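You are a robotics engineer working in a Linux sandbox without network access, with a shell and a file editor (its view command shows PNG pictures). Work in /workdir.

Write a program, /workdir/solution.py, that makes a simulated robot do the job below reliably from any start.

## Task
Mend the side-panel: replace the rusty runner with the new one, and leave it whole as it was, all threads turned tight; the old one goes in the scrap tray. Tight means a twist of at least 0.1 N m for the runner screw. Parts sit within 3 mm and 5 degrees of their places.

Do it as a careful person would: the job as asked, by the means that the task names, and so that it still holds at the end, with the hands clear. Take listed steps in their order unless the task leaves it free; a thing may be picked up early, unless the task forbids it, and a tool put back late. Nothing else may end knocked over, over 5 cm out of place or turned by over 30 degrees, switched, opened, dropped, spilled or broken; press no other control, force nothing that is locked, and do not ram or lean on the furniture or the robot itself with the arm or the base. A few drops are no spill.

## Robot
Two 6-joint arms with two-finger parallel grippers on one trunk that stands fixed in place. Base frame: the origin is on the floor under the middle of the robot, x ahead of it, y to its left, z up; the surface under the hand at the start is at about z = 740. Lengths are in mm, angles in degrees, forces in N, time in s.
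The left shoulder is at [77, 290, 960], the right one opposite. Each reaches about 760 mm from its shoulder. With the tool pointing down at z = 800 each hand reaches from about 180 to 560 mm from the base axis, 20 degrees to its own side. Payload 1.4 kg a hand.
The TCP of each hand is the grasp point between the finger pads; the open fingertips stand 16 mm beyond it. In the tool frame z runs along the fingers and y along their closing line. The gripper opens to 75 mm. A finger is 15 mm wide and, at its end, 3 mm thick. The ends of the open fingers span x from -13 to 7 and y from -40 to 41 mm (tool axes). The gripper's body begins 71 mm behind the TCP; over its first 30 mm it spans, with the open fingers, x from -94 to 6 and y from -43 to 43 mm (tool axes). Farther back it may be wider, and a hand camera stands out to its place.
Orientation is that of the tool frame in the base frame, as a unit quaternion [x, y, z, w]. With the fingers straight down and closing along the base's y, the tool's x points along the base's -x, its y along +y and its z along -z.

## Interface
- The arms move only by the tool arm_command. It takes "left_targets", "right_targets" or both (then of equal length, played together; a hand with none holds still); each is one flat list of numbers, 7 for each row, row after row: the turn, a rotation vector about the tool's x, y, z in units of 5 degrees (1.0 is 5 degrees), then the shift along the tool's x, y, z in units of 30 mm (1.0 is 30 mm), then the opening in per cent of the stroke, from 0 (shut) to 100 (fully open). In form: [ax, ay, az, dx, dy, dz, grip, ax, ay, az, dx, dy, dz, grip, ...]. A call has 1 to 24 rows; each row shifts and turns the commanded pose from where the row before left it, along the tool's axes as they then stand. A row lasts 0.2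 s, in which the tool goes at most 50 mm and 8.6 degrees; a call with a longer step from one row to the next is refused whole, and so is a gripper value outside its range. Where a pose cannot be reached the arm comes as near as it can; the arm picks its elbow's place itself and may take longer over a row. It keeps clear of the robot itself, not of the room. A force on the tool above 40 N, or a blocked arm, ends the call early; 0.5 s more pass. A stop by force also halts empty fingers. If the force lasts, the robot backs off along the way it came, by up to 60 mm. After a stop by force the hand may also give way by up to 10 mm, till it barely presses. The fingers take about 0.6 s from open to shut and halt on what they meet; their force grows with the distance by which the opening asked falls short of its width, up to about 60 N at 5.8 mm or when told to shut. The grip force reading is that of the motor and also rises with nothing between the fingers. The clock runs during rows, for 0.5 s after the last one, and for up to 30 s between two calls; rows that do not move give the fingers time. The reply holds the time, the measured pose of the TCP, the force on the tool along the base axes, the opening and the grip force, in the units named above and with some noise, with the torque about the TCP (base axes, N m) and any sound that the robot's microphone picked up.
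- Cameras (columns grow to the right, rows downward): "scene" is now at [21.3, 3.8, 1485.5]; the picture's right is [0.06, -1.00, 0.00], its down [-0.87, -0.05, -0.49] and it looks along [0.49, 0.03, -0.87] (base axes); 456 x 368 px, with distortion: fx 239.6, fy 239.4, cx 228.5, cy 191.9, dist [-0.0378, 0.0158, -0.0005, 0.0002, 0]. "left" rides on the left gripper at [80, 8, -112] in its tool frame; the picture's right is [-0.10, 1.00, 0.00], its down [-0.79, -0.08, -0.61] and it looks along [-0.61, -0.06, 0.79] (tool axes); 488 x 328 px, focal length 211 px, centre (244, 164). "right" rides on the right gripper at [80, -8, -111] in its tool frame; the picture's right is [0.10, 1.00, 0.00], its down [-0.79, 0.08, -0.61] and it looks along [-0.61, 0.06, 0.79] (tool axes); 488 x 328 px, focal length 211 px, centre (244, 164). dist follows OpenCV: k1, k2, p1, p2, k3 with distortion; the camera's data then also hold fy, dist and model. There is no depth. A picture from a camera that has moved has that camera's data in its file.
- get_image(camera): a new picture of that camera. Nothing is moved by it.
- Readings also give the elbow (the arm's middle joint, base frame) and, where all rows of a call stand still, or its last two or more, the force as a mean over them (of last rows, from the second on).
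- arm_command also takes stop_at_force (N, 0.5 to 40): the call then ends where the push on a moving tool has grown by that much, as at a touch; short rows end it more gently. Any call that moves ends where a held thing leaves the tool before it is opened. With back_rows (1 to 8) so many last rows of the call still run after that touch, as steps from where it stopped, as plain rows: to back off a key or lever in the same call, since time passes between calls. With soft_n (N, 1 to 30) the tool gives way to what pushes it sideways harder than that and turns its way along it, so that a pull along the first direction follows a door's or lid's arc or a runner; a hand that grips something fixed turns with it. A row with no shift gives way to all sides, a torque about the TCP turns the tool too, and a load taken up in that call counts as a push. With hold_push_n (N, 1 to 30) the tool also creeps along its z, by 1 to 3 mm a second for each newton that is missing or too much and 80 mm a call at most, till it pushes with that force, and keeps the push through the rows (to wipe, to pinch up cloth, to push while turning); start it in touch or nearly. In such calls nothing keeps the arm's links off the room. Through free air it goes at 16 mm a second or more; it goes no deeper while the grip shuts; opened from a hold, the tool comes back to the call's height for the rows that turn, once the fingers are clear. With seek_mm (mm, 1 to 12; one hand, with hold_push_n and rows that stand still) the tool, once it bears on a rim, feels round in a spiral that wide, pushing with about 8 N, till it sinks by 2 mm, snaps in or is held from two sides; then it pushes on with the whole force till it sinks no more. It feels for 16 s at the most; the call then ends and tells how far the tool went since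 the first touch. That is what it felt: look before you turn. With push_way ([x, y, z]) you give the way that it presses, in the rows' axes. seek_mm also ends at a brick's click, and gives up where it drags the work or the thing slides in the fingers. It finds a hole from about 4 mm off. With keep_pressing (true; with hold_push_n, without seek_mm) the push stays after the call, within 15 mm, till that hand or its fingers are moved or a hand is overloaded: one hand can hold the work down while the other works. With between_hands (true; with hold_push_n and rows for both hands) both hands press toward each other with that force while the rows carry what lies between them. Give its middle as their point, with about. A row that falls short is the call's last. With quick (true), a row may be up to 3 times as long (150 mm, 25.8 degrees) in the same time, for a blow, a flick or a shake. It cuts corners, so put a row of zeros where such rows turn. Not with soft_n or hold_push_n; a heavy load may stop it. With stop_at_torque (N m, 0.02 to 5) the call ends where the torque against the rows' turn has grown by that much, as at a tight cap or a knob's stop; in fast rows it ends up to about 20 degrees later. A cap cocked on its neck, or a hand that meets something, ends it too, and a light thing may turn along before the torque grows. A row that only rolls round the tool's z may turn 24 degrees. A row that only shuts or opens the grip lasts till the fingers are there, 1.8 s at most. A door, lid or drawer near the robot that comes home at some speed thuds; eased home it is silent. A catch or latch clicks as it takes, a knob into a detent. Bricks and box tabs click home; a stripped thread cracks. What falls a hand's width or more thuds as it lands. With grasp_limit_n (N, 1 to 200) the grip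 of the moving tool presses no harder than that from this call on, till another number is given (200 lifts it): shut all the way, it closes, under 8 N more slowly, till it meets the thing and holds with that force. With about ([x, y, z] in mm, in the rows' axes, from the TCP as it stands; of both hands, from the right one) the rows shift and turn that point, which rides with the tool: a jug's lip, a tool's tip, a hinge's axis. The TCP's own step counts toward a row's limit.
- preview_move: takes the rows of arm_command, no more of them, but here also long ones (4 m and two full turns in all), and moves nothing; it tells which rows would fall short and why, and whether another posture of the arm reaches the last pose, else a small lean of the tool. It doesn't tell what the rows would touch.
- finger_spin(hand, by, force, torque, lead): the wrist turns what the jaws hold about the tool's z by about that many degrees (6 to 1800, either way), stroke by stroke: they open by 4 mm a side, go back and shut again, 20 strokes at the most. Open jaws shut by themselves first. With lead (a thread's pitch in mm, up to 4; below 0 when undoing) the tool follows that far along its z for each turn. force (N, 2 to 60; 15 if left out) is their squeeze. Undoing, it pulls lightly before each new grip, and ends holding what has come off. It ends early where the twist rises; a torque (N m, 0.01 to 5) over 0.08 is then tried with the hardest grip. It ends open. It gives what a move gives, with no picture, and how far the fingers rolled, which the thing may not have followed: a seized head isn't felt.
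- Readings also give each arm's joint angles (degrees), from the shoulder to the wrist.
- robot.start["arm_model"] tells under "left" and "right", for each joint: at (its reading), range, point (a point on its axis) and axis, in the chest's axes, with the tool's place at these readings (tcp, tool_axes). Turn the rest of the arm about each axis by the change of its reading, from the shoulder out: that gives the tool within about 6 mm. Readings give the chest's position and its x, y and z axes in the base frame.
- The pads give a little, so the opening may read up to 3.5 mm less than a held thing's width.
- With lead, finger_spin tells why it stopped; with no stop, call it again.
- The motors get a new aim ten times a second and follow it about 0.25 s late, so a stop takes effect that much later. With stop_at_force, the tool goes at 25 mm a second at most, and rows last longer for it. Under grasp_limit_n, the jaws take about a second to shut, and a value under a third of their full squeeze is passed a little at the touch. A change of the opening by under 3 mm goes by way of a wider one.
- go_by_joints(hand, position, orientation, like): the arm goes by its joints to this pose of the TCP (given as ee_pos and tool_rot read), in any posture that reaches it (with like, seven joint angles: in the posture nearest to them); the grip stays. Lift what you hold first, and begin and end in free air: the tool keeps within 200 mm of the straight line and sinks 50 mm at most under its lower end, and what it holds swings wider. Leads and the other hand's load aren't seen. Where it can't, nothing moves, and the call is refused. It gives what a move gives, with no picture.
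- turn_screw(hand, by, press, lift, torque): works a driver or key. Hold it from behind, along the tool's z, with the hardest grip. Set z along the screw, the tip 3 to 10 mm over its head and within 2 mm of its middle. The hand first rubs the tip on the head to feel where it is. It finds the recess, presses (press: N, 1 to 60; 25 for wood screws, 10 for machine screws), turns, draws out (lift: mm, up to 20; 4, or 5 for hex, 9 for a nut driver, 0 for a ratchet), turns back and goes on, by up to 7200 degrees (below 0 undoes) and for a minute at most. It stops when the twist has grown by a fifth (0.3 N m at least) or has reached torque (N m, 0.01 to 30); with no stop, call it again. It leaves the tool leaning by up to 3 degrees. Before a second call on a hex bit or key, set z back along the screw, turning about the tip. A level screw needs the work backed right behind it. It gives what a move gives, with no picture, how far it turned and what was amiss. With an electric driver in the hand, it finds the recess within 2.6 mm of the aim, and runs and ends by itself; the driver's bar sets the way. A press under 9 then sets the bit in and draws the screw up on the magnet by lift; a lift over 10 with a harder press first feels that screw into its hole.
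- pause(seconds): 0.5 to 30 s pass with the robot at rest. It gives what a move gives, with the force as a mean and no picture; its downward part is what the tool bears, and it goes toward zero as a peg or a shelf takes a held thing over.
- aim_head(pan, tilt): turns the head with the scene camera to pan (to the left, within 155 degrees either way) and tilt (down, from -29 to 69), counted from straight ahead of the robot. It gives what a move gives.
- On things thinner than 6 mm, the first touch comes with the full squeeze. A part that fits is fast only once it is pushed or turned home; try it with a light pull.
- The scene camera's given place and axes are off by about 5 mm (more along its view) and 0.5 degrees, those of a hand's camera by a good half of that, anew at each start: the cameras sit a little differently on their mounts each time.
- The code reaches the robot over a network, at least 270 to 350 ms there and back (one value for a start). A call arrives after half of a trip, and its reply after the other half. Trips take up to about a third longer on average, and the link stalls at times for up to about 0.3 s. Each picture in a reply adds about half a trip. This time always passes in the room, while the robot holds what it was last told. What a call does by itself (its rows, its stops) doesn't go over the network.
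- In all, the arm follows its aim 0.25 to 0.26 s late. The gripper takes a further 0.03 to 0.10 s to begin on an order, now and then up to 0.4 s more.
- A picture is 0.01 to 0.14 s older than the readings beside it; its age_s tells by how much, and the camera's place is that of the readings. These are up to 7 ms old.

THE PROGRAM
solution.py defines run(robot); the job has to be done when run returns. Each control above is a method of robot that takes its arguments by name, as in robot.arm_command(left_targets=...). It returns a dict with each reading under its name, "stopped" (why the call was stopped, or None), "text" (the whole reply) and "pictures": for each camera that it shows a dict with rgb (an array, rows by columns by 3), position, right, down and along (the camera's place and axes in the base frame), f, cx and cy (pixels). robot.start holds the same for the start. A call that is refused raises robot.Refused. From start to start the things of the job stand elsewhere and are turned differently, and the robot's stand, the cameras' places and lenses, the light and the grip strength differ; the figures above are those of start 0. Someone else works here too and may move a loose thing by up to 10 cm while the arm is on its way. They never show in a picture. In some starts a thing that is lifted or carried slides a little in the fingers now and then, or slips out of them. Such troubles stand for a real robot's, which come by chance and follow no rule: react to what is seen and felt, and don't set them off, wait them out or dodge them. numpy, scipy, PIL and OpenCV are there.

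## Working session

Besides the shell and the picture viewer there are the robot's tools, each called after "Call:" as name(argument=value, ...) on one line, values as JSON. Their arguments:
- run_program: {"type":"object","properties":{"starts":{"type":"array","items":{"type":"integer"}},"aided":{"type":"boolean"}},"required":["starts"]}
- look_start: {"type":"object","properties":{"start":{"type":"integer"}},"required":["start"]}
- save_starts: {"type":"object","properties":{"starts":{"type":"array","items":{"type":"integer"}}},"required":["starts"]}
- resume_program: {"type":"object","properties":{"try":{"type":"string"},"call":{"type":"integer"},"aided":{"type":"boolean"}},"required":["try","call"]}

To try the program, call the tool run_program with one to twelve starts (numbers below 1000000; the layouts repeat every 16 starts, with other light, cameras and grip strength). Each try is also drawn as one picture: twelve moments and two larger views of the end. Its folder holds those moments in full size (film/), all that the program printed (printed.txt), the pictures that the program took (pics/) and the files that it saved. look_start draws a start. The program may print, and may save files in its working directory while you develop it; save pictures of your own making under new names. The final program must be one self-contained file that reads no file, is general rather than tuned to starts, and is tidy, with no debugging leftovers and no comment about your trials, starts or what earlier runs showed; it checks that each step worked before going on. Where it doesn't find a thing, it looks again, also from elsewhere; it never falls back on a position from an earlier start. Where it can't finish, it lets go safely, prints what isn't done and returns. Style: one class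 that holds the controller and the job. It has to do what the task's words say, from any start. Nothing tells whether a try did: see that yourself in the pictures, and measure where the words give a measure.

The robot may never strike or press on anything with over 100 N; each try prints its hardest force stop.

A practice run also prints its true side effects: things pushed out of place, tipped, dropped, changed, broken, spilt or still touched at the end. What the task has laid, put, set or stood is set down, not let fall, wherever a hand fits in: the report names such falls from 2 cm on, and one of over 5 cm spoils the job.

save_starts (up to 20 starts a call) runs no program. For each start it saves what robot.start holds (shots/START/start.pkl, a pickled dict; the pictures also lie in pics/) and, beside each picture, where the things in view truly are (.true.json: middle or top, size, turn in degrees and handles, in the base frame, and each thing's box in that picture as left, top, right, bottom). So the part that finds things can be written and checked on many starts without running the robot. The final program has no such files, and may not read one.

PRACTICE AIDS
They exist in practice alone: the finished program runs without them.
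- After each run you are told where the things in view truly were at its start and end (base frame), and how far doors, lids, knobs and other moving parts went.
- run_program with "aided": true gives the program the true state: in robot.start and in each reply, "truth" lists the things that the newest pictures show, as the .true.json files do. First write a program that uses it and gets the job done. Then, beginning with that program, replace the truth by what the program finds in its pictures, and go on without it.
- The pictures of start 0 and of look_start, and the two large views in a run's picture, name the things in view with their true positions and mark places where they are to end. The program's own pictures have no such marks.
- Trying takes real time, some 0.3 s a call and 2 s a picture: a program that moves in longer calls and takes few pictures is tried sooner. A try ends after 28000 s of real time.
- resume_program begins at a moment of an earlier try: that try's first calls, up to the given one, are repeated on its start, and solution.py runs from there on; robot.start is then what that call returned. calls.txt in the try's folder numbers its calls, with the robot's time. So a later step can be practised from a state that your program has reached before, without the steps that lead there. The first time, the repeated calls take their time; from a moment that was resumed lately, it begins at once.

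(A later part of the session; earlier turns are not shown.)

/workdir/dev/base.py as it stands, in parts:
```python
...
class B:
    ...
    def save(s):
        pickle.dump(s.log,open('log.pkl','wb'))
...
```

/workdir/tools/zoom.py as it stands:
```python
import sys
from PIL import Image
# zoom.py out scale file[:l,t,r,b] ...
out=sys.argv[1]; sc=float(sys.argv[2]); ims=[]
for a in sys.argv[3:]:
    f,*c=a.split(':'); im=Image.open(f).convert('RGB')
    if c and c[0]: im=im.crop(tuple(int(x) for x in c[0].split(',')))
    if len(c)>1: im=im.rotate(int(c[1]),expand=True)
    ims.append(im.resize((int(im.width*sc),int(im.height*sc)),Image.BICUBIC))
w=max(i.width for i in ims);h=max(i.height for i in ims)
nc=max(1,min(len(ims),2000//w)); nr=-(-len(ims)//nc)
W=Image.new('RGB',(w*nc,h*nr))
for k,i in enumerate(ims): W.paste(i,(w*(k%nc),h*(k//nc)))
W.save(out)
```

View /workdir/view/a.png

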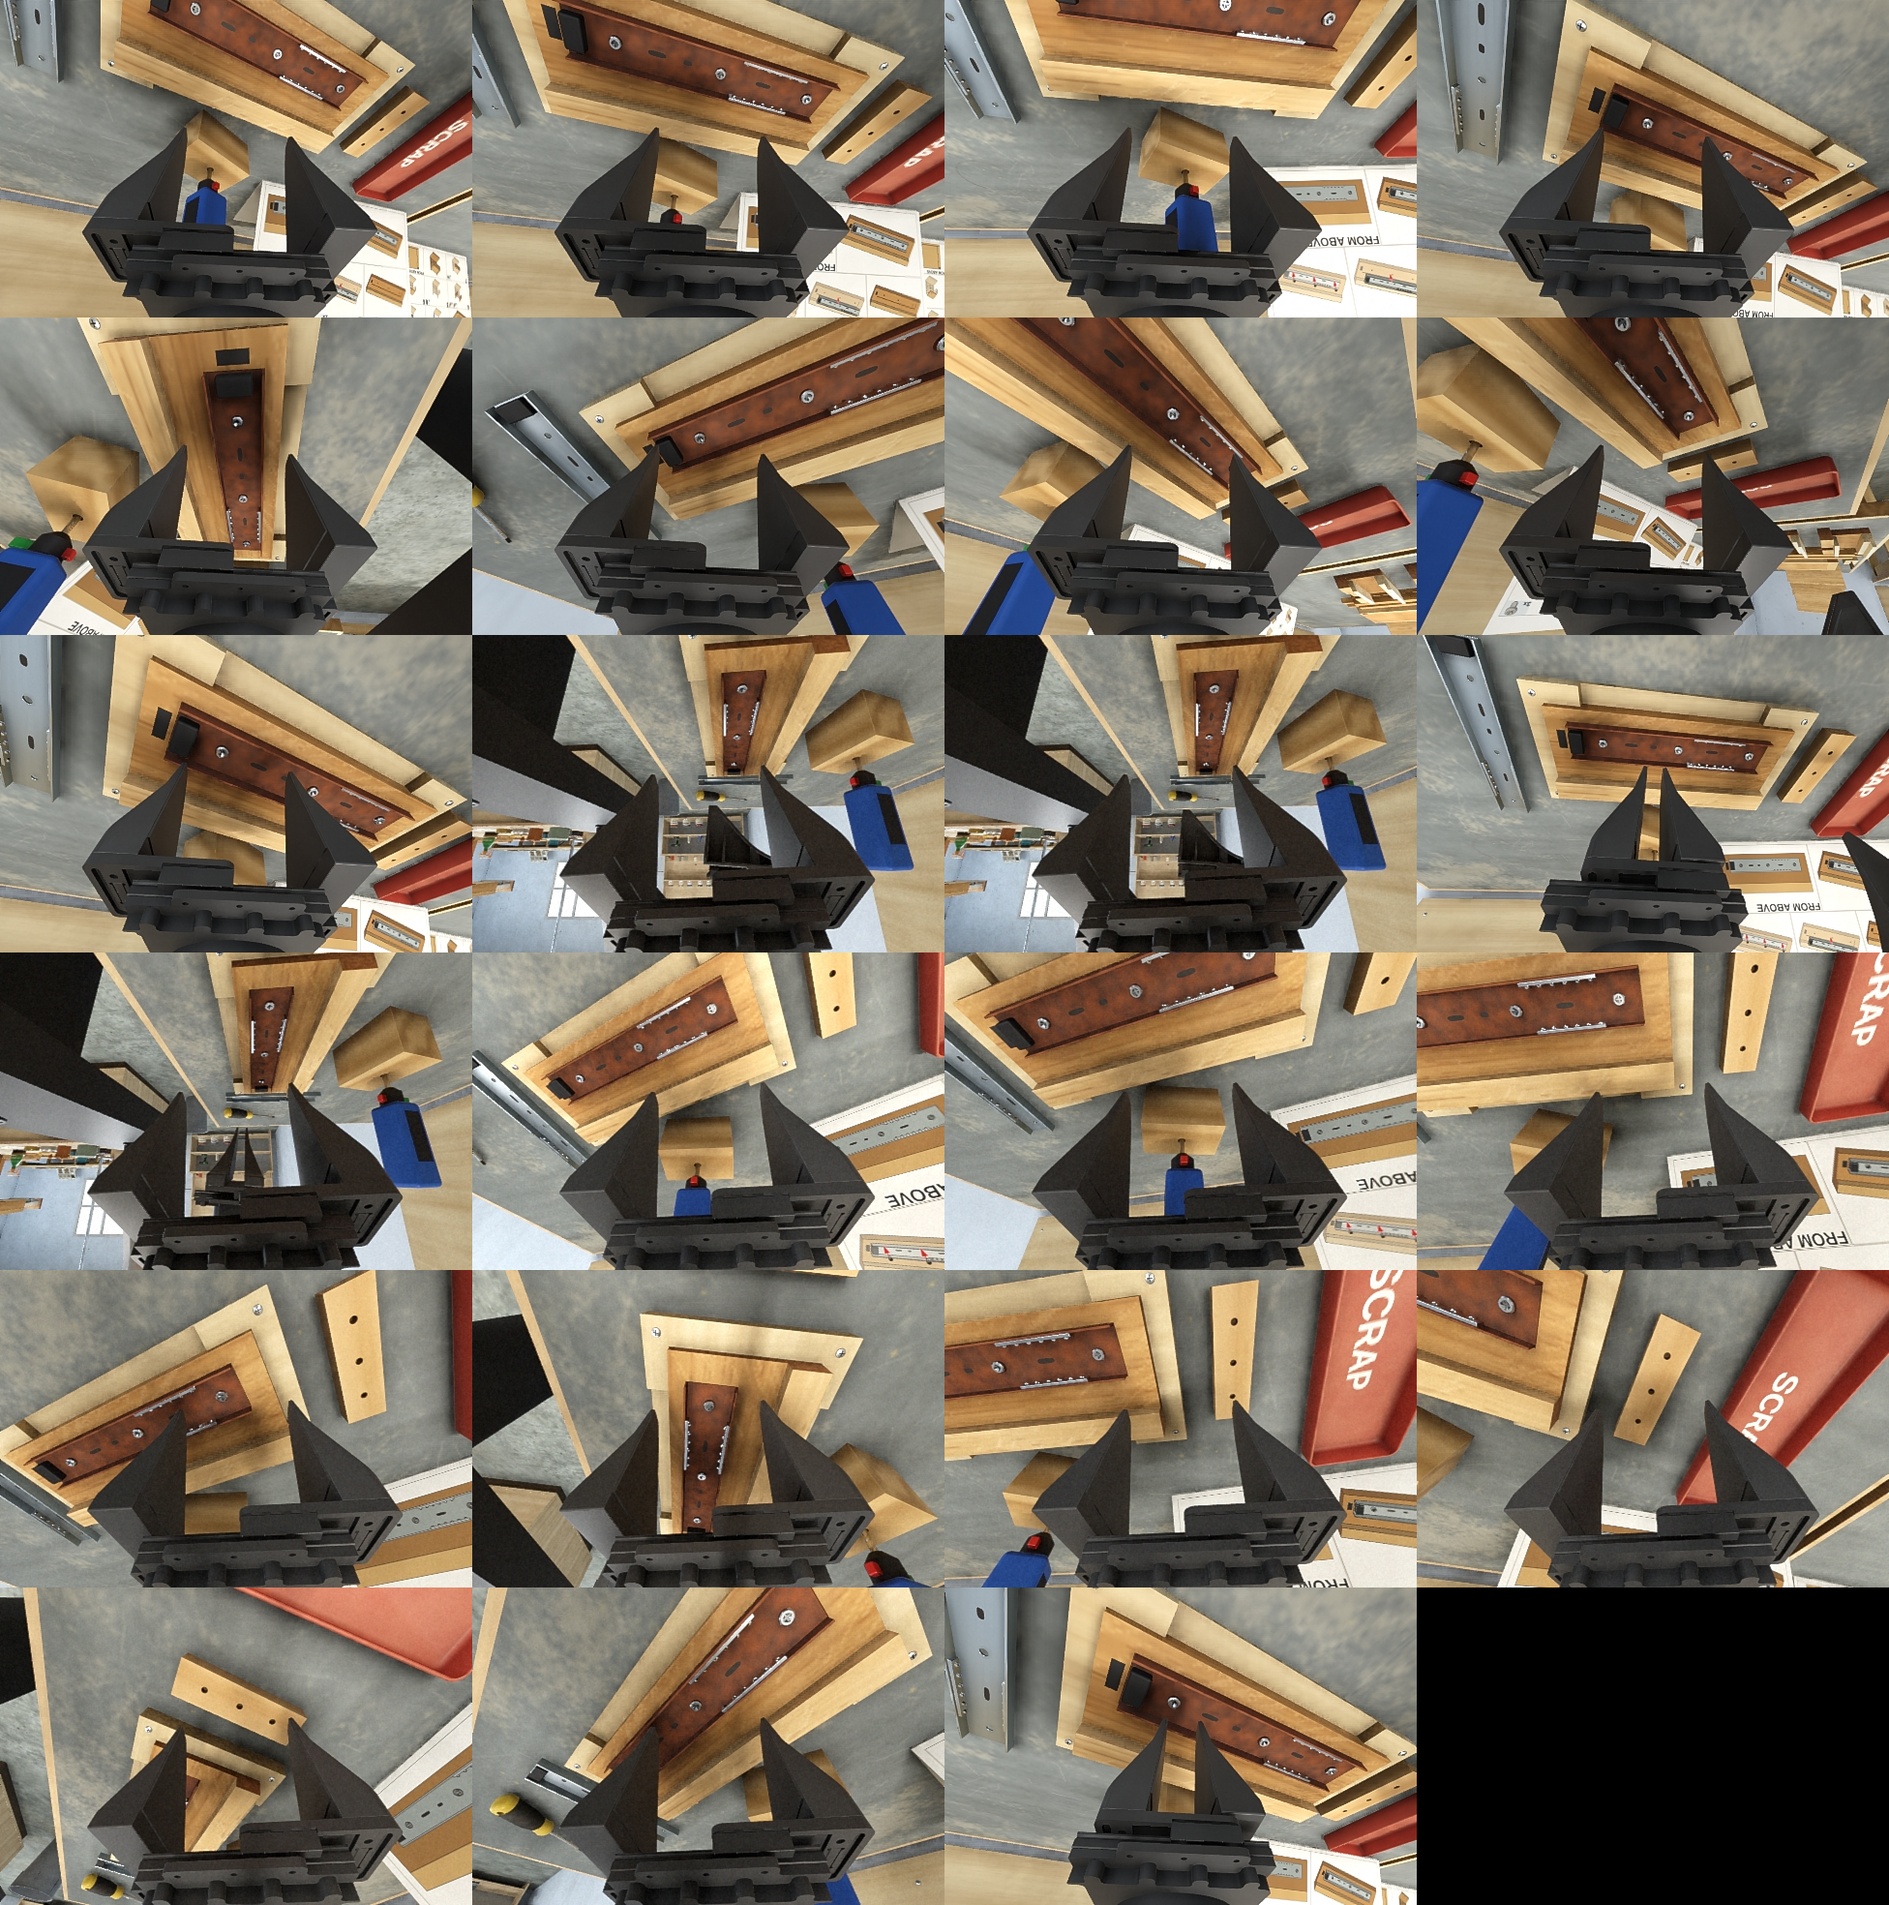

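```bash
cd /workdir; P=runs/004_start0/pics; python3 tools/zoom.py view/a.png 5 $P/030_left.png:200,160,320,260 $P/034_left.png:190,160,310,260 $P/062_right.png:190,80,310,180 $P/057_left.png:260,0,380,100 $P/047_left.png:190,90,310,190 $P/052_left.png:190,40,310,140
```

```text
(no output)
```

View /workdir/view/a.png

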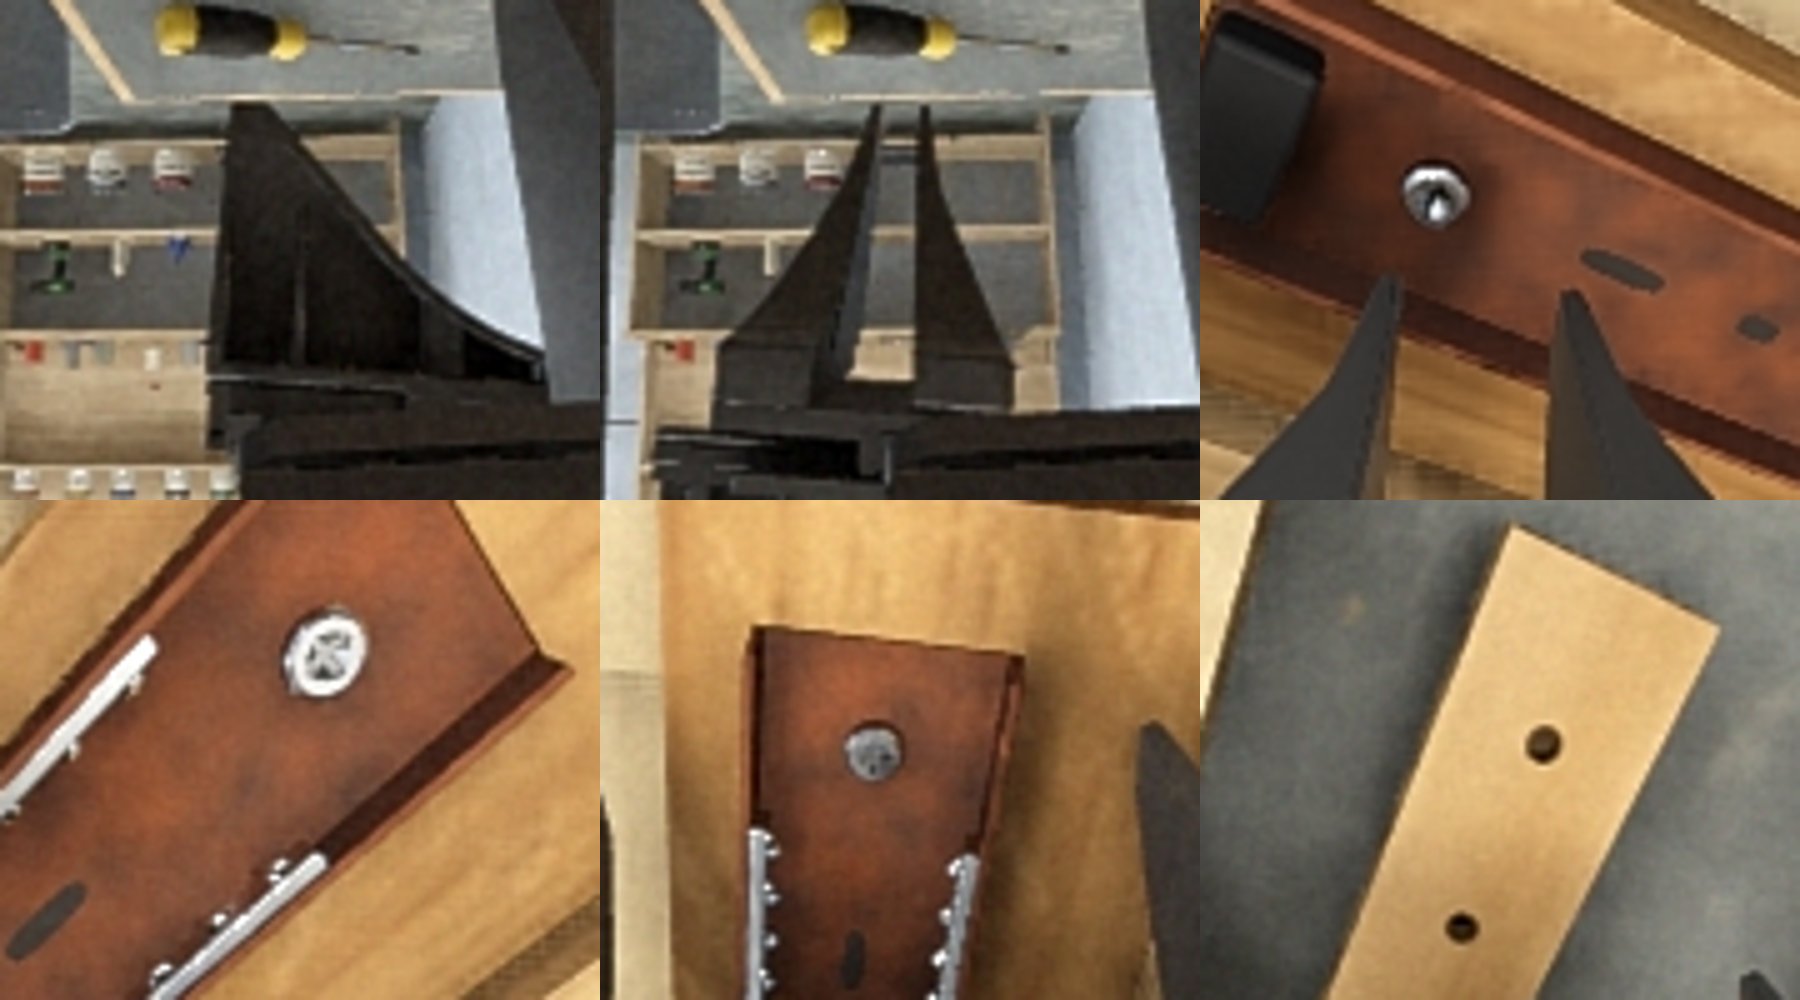

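```bash
cd /workdir; cat > dev/vutil.py <<'E'
import numpy as np, cv2, json, pickle, glob
from PIL import Image
from scipy.spatial.transform import Rotation as Rot
np.set_printoptions(precision=2,suppress=True,linewidth=200)
def load(f):
    d=json.load(open(f[:-4]+'.json')); d['rgb']=np.array(Image.open(f).convert('RGB')); return d
def campose(d):
    R=np.array([d['right'],d['down'],d['along']],float).T; u,_,vt=np.linalg.svd(R)
    return np.array(d['position'],float),u@vt
def proj(d,P,pose=None):
    c,R=pose or campose(d); X=(np.asarray(P,float)-c)@R
    return X[...,:2]/X[...,2:]*d['f']+[d['cx'],d['cy']]
def sheet(ims,out,nc=None):
    w=max(i.shape[1] for i in ims);h=max(i.shape[0] for i in ims)
    nc=nc or max(1,min(len(ims),2000//w)); nr=-(-len(ims)//nc)
    W=np.zeros((h*nr,w*nc,3),np.uint8)
    for k,i in enumerate(ims):
        if i.ndim==2: i=np.dstack([i]*3)
        W[h*(k//nc):h*(k//nc)+i.shape[0],w*(k%nc):w*(k%nc)+i.shape[1]]=i
    Image.fromarray(W).save(out)
E
cat > dev/an2.py <<'E'
import sys; sys.path.insert(0,'dev')
from vutil import *
ims=[]
for n in ['003_right','006_right','013_right','031_right','038_left','047_left']:
    d=load(f'runs/004_start0/pics/{n}.png'); im=cv2.resize(d['rgb'],None,fx=2,fy=2,interpolation=cv2.INTER_CUBIC)[:480].copy()
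    def poly(P): cv2.polylines(im,[np.int32(proj(d,P)*2)],True,(0,255,0),1)
    poly([[377,-170,767],[503,-170,767],[503,130,767],[377,130,767]])
    for y in (85,-10,-105): cv2.circle(im,tuple(np.int32(proj(d,[415,y,773])*2)),4,(0,255,255))
    ims.append(im)
sheet(ims,'view/a.png')
E
python3 dev/an2.py
```

```text
(no output)
```

View /workdir/view/a.png

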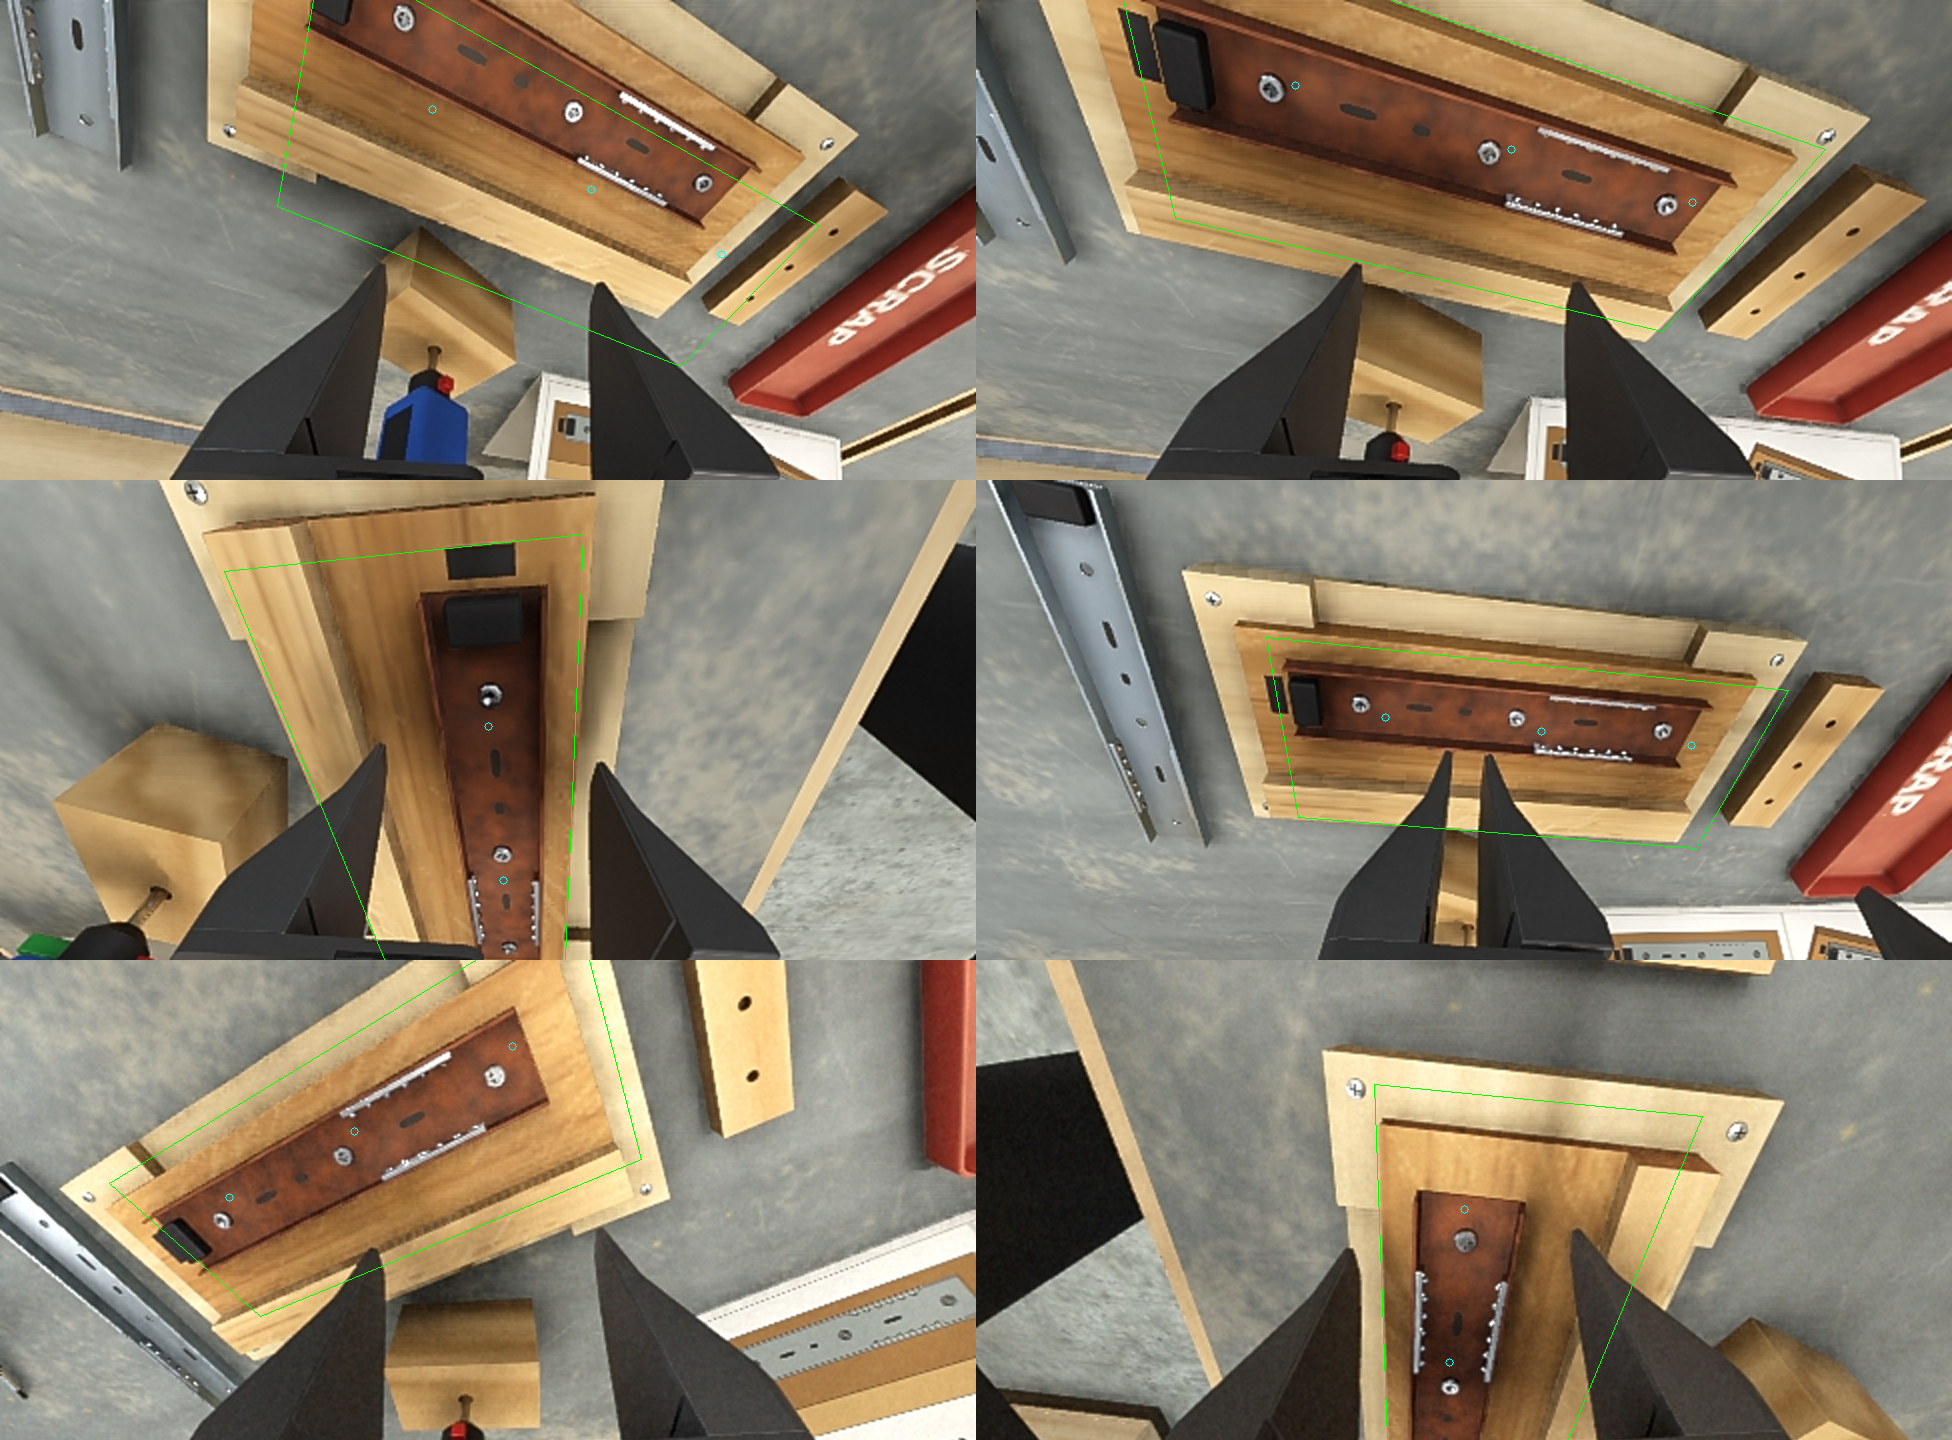

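```bash
cd /workdir; cat > dev/an3.py <<'E'
import sys; sys.path.insert(0,'dev')
from vutil import *
from scipy.optimize import least_squares
obs={'031_right':((976,480),dict(s3=(1360,704),s2=(1517,718),s1=(1662,731),jFR=(1213,598),jFL=(1777,660),jBR=(1266,806),cFR=(1183,571),cFL=(1806,641),pFR=(1235,627),pFL=(1755,680),h1=(1831,724),h2=(1798,765),h3=(1769,801))),
'047_left':((976,960),dict(s1=(1465,1240),s2=(1450,1387),jFL=(1355,1088),jBL=(1737,1131),cFL=(1323,1051),cBL=(1783,1102),pFL=(1381,1123),rBL=(1718,1173),rFL=(1631,1164))),
'038_left':((0,960),dict(s3=(222,1220),s2=(344,1156),s1=(495,1076),jFR=(89,1196),jBL=(645,1189),cFR=(60,1189),cBL=(669,1198),h2=(744,1003),h3=(752,1076),rBL=(633,1201),rFL=(621,1164))),
'003_right':((0,0),dict(s3=(403,18),s2=(573,111),s1=(703,183),jFL=(827,143),jBR=(229,131),cFL=(858,133),cBR=(208,139),pFL=(805,157),h1=(833,232),h2=(789,268),h3=(751,298),rBL=(660,318),rFL=(692,282))),
'006_right':((976,0),dict(s3=(1271,88),s2=(1489,152),s1=(1666,204),jFL=(1826,135),cFL=(1869,118),pFL=(1795,162),h1=(1853,231),h2=(1800,275),h3=(1755,311),rBL=(1647,342),rFL=(1672,311))),
'013_right':((0,480),dict(s3=(490,694),s2=(502,854),s1=(509,947),jBR=(196,492),pFR=(594,495),rBR=(204,533)))}
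known=dict(s1=(415,85,772),s2=(415,-10,772),s3=(415,-105,772),pFR=(377,-170,767),pFL=(377,130,767),rBL=(503,130,783),rBR=(503,-170,783))
un=dict(jFR=(365,-180,758),jFL=(365,140,758),jBR=(515,-180,758),jBL=(515,140,758),cFR=(355,-190,758),cFL=(355,150,758),cBL=(525,150,758),cBR=(525,-190,758),rFL=(475,130,783),h1=(400,200,765),h2=(440,200,765),h3=(480,200,765))
D={n:load(f'runs/004_start0/pics/{n}.png') for n in obs}
def unpack(x):
    P=dict(known); 
    for i,k in enumerate(un): P[k]=x[3*i:3*i+3]
    o=3*len(un); C={}
    for i,n in enumerate(obs):
        c,R=campose(D[n]); v=x[o+6*i:o+6*i+6]; C[n]=(c+v[:3],Rot.from_rotvec(np.radians(v[3:])).as_matrix()@R)
    return P,C
def res(x):
    P,C=unpack(x); r=[]
    for n,(off,o) in obs.items():
        for k,uv in o.items(): r+=list(proj(D[n],P[k],C[n])-(np.array(uv)-off+0.5)/2)
    return np.r_[r,0.01*(x[:3*len(un)]-x0[:3*len(un)])]
x0=np.r_[np.ravel(list(un.values())),np.zeros(6*len(obs))]
s=least_squares(res,x0); P,C=unpack(s.x); print(np.std(s.fun))
for k in un: print(k,P[k]-[440,-20,0])
for i,n in enumerate(obs): print(n,s.x[3*len(un)+6*i:][:6],D[n]['age_s'])
ims=[]
for n,z in [('031_right',758),('031_right',767),('003_right',767),('038_left',767),('047_left',758),('013_right',767)]:
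    X,Y=np.meshgrid(np.arange(540,340,-0.5),np.arange(250,-220,-0.5),indexing='ij')
    uv=(proj(D[n],np.dstack([X,Y,0*X+z]),C[n])-0.5).astype(np.float32)
    im=cv2.remap(D[n]['rgb'],uv[...,0],uv[...,1],cv2.INTER_CUBIC)
    for x in range(-100,101,20): im[min(399,200-2*x),::8]=(0,255,0)
    for y in range(-200,261,20): im[::8,min(939,540-2*y)]=(0,255,0) if y%100 else (0,0,255)
    ims.append(im)
sheet(ims,'view/a.png')
E
python3 dev/an3.py
```

```text
0.5959900732690363
jFR [ -71.88 -162.97  757.84]
jFL [-74.23 160.29 760.73]
jBR [  73.57 -160.34  761.15]
jBL [ 75.4  159.46 757.42]
cFR [ -83.32 -174.86  757.7 ]
cFL [-86.05 172.03 759.97]
cBL [ 85.64 171.31 760.03]
cBR [  85.26 -171.75  758.87]
rFL [ 33.74 148.95 782.42]
h1 [-36.1  225.49 759.06]
h2 [ -4.13 219.05 764.33]
h3 [ 31.06 220.84 762.35]
031_right [-13.4    5.2   -2.93   1.94  -4.15   0.94] 0.026
047_left [19.81  6.82  0.28  2.38  6.72 -0.88] 0.041
038_left [-12.41  19.15 -12.73  -1.65  -1.06  -0.15] 0.026
003_right [-4.77  8.92  5.8   3.92 -7.76  1.  ] 0.035
006_right [-17.1    2.04  -6.36   1.54  -3.81   1.13] 0.032
013_right [-8.05  5.09  2.93  1.89 -3.74  0.85] 0.03
```

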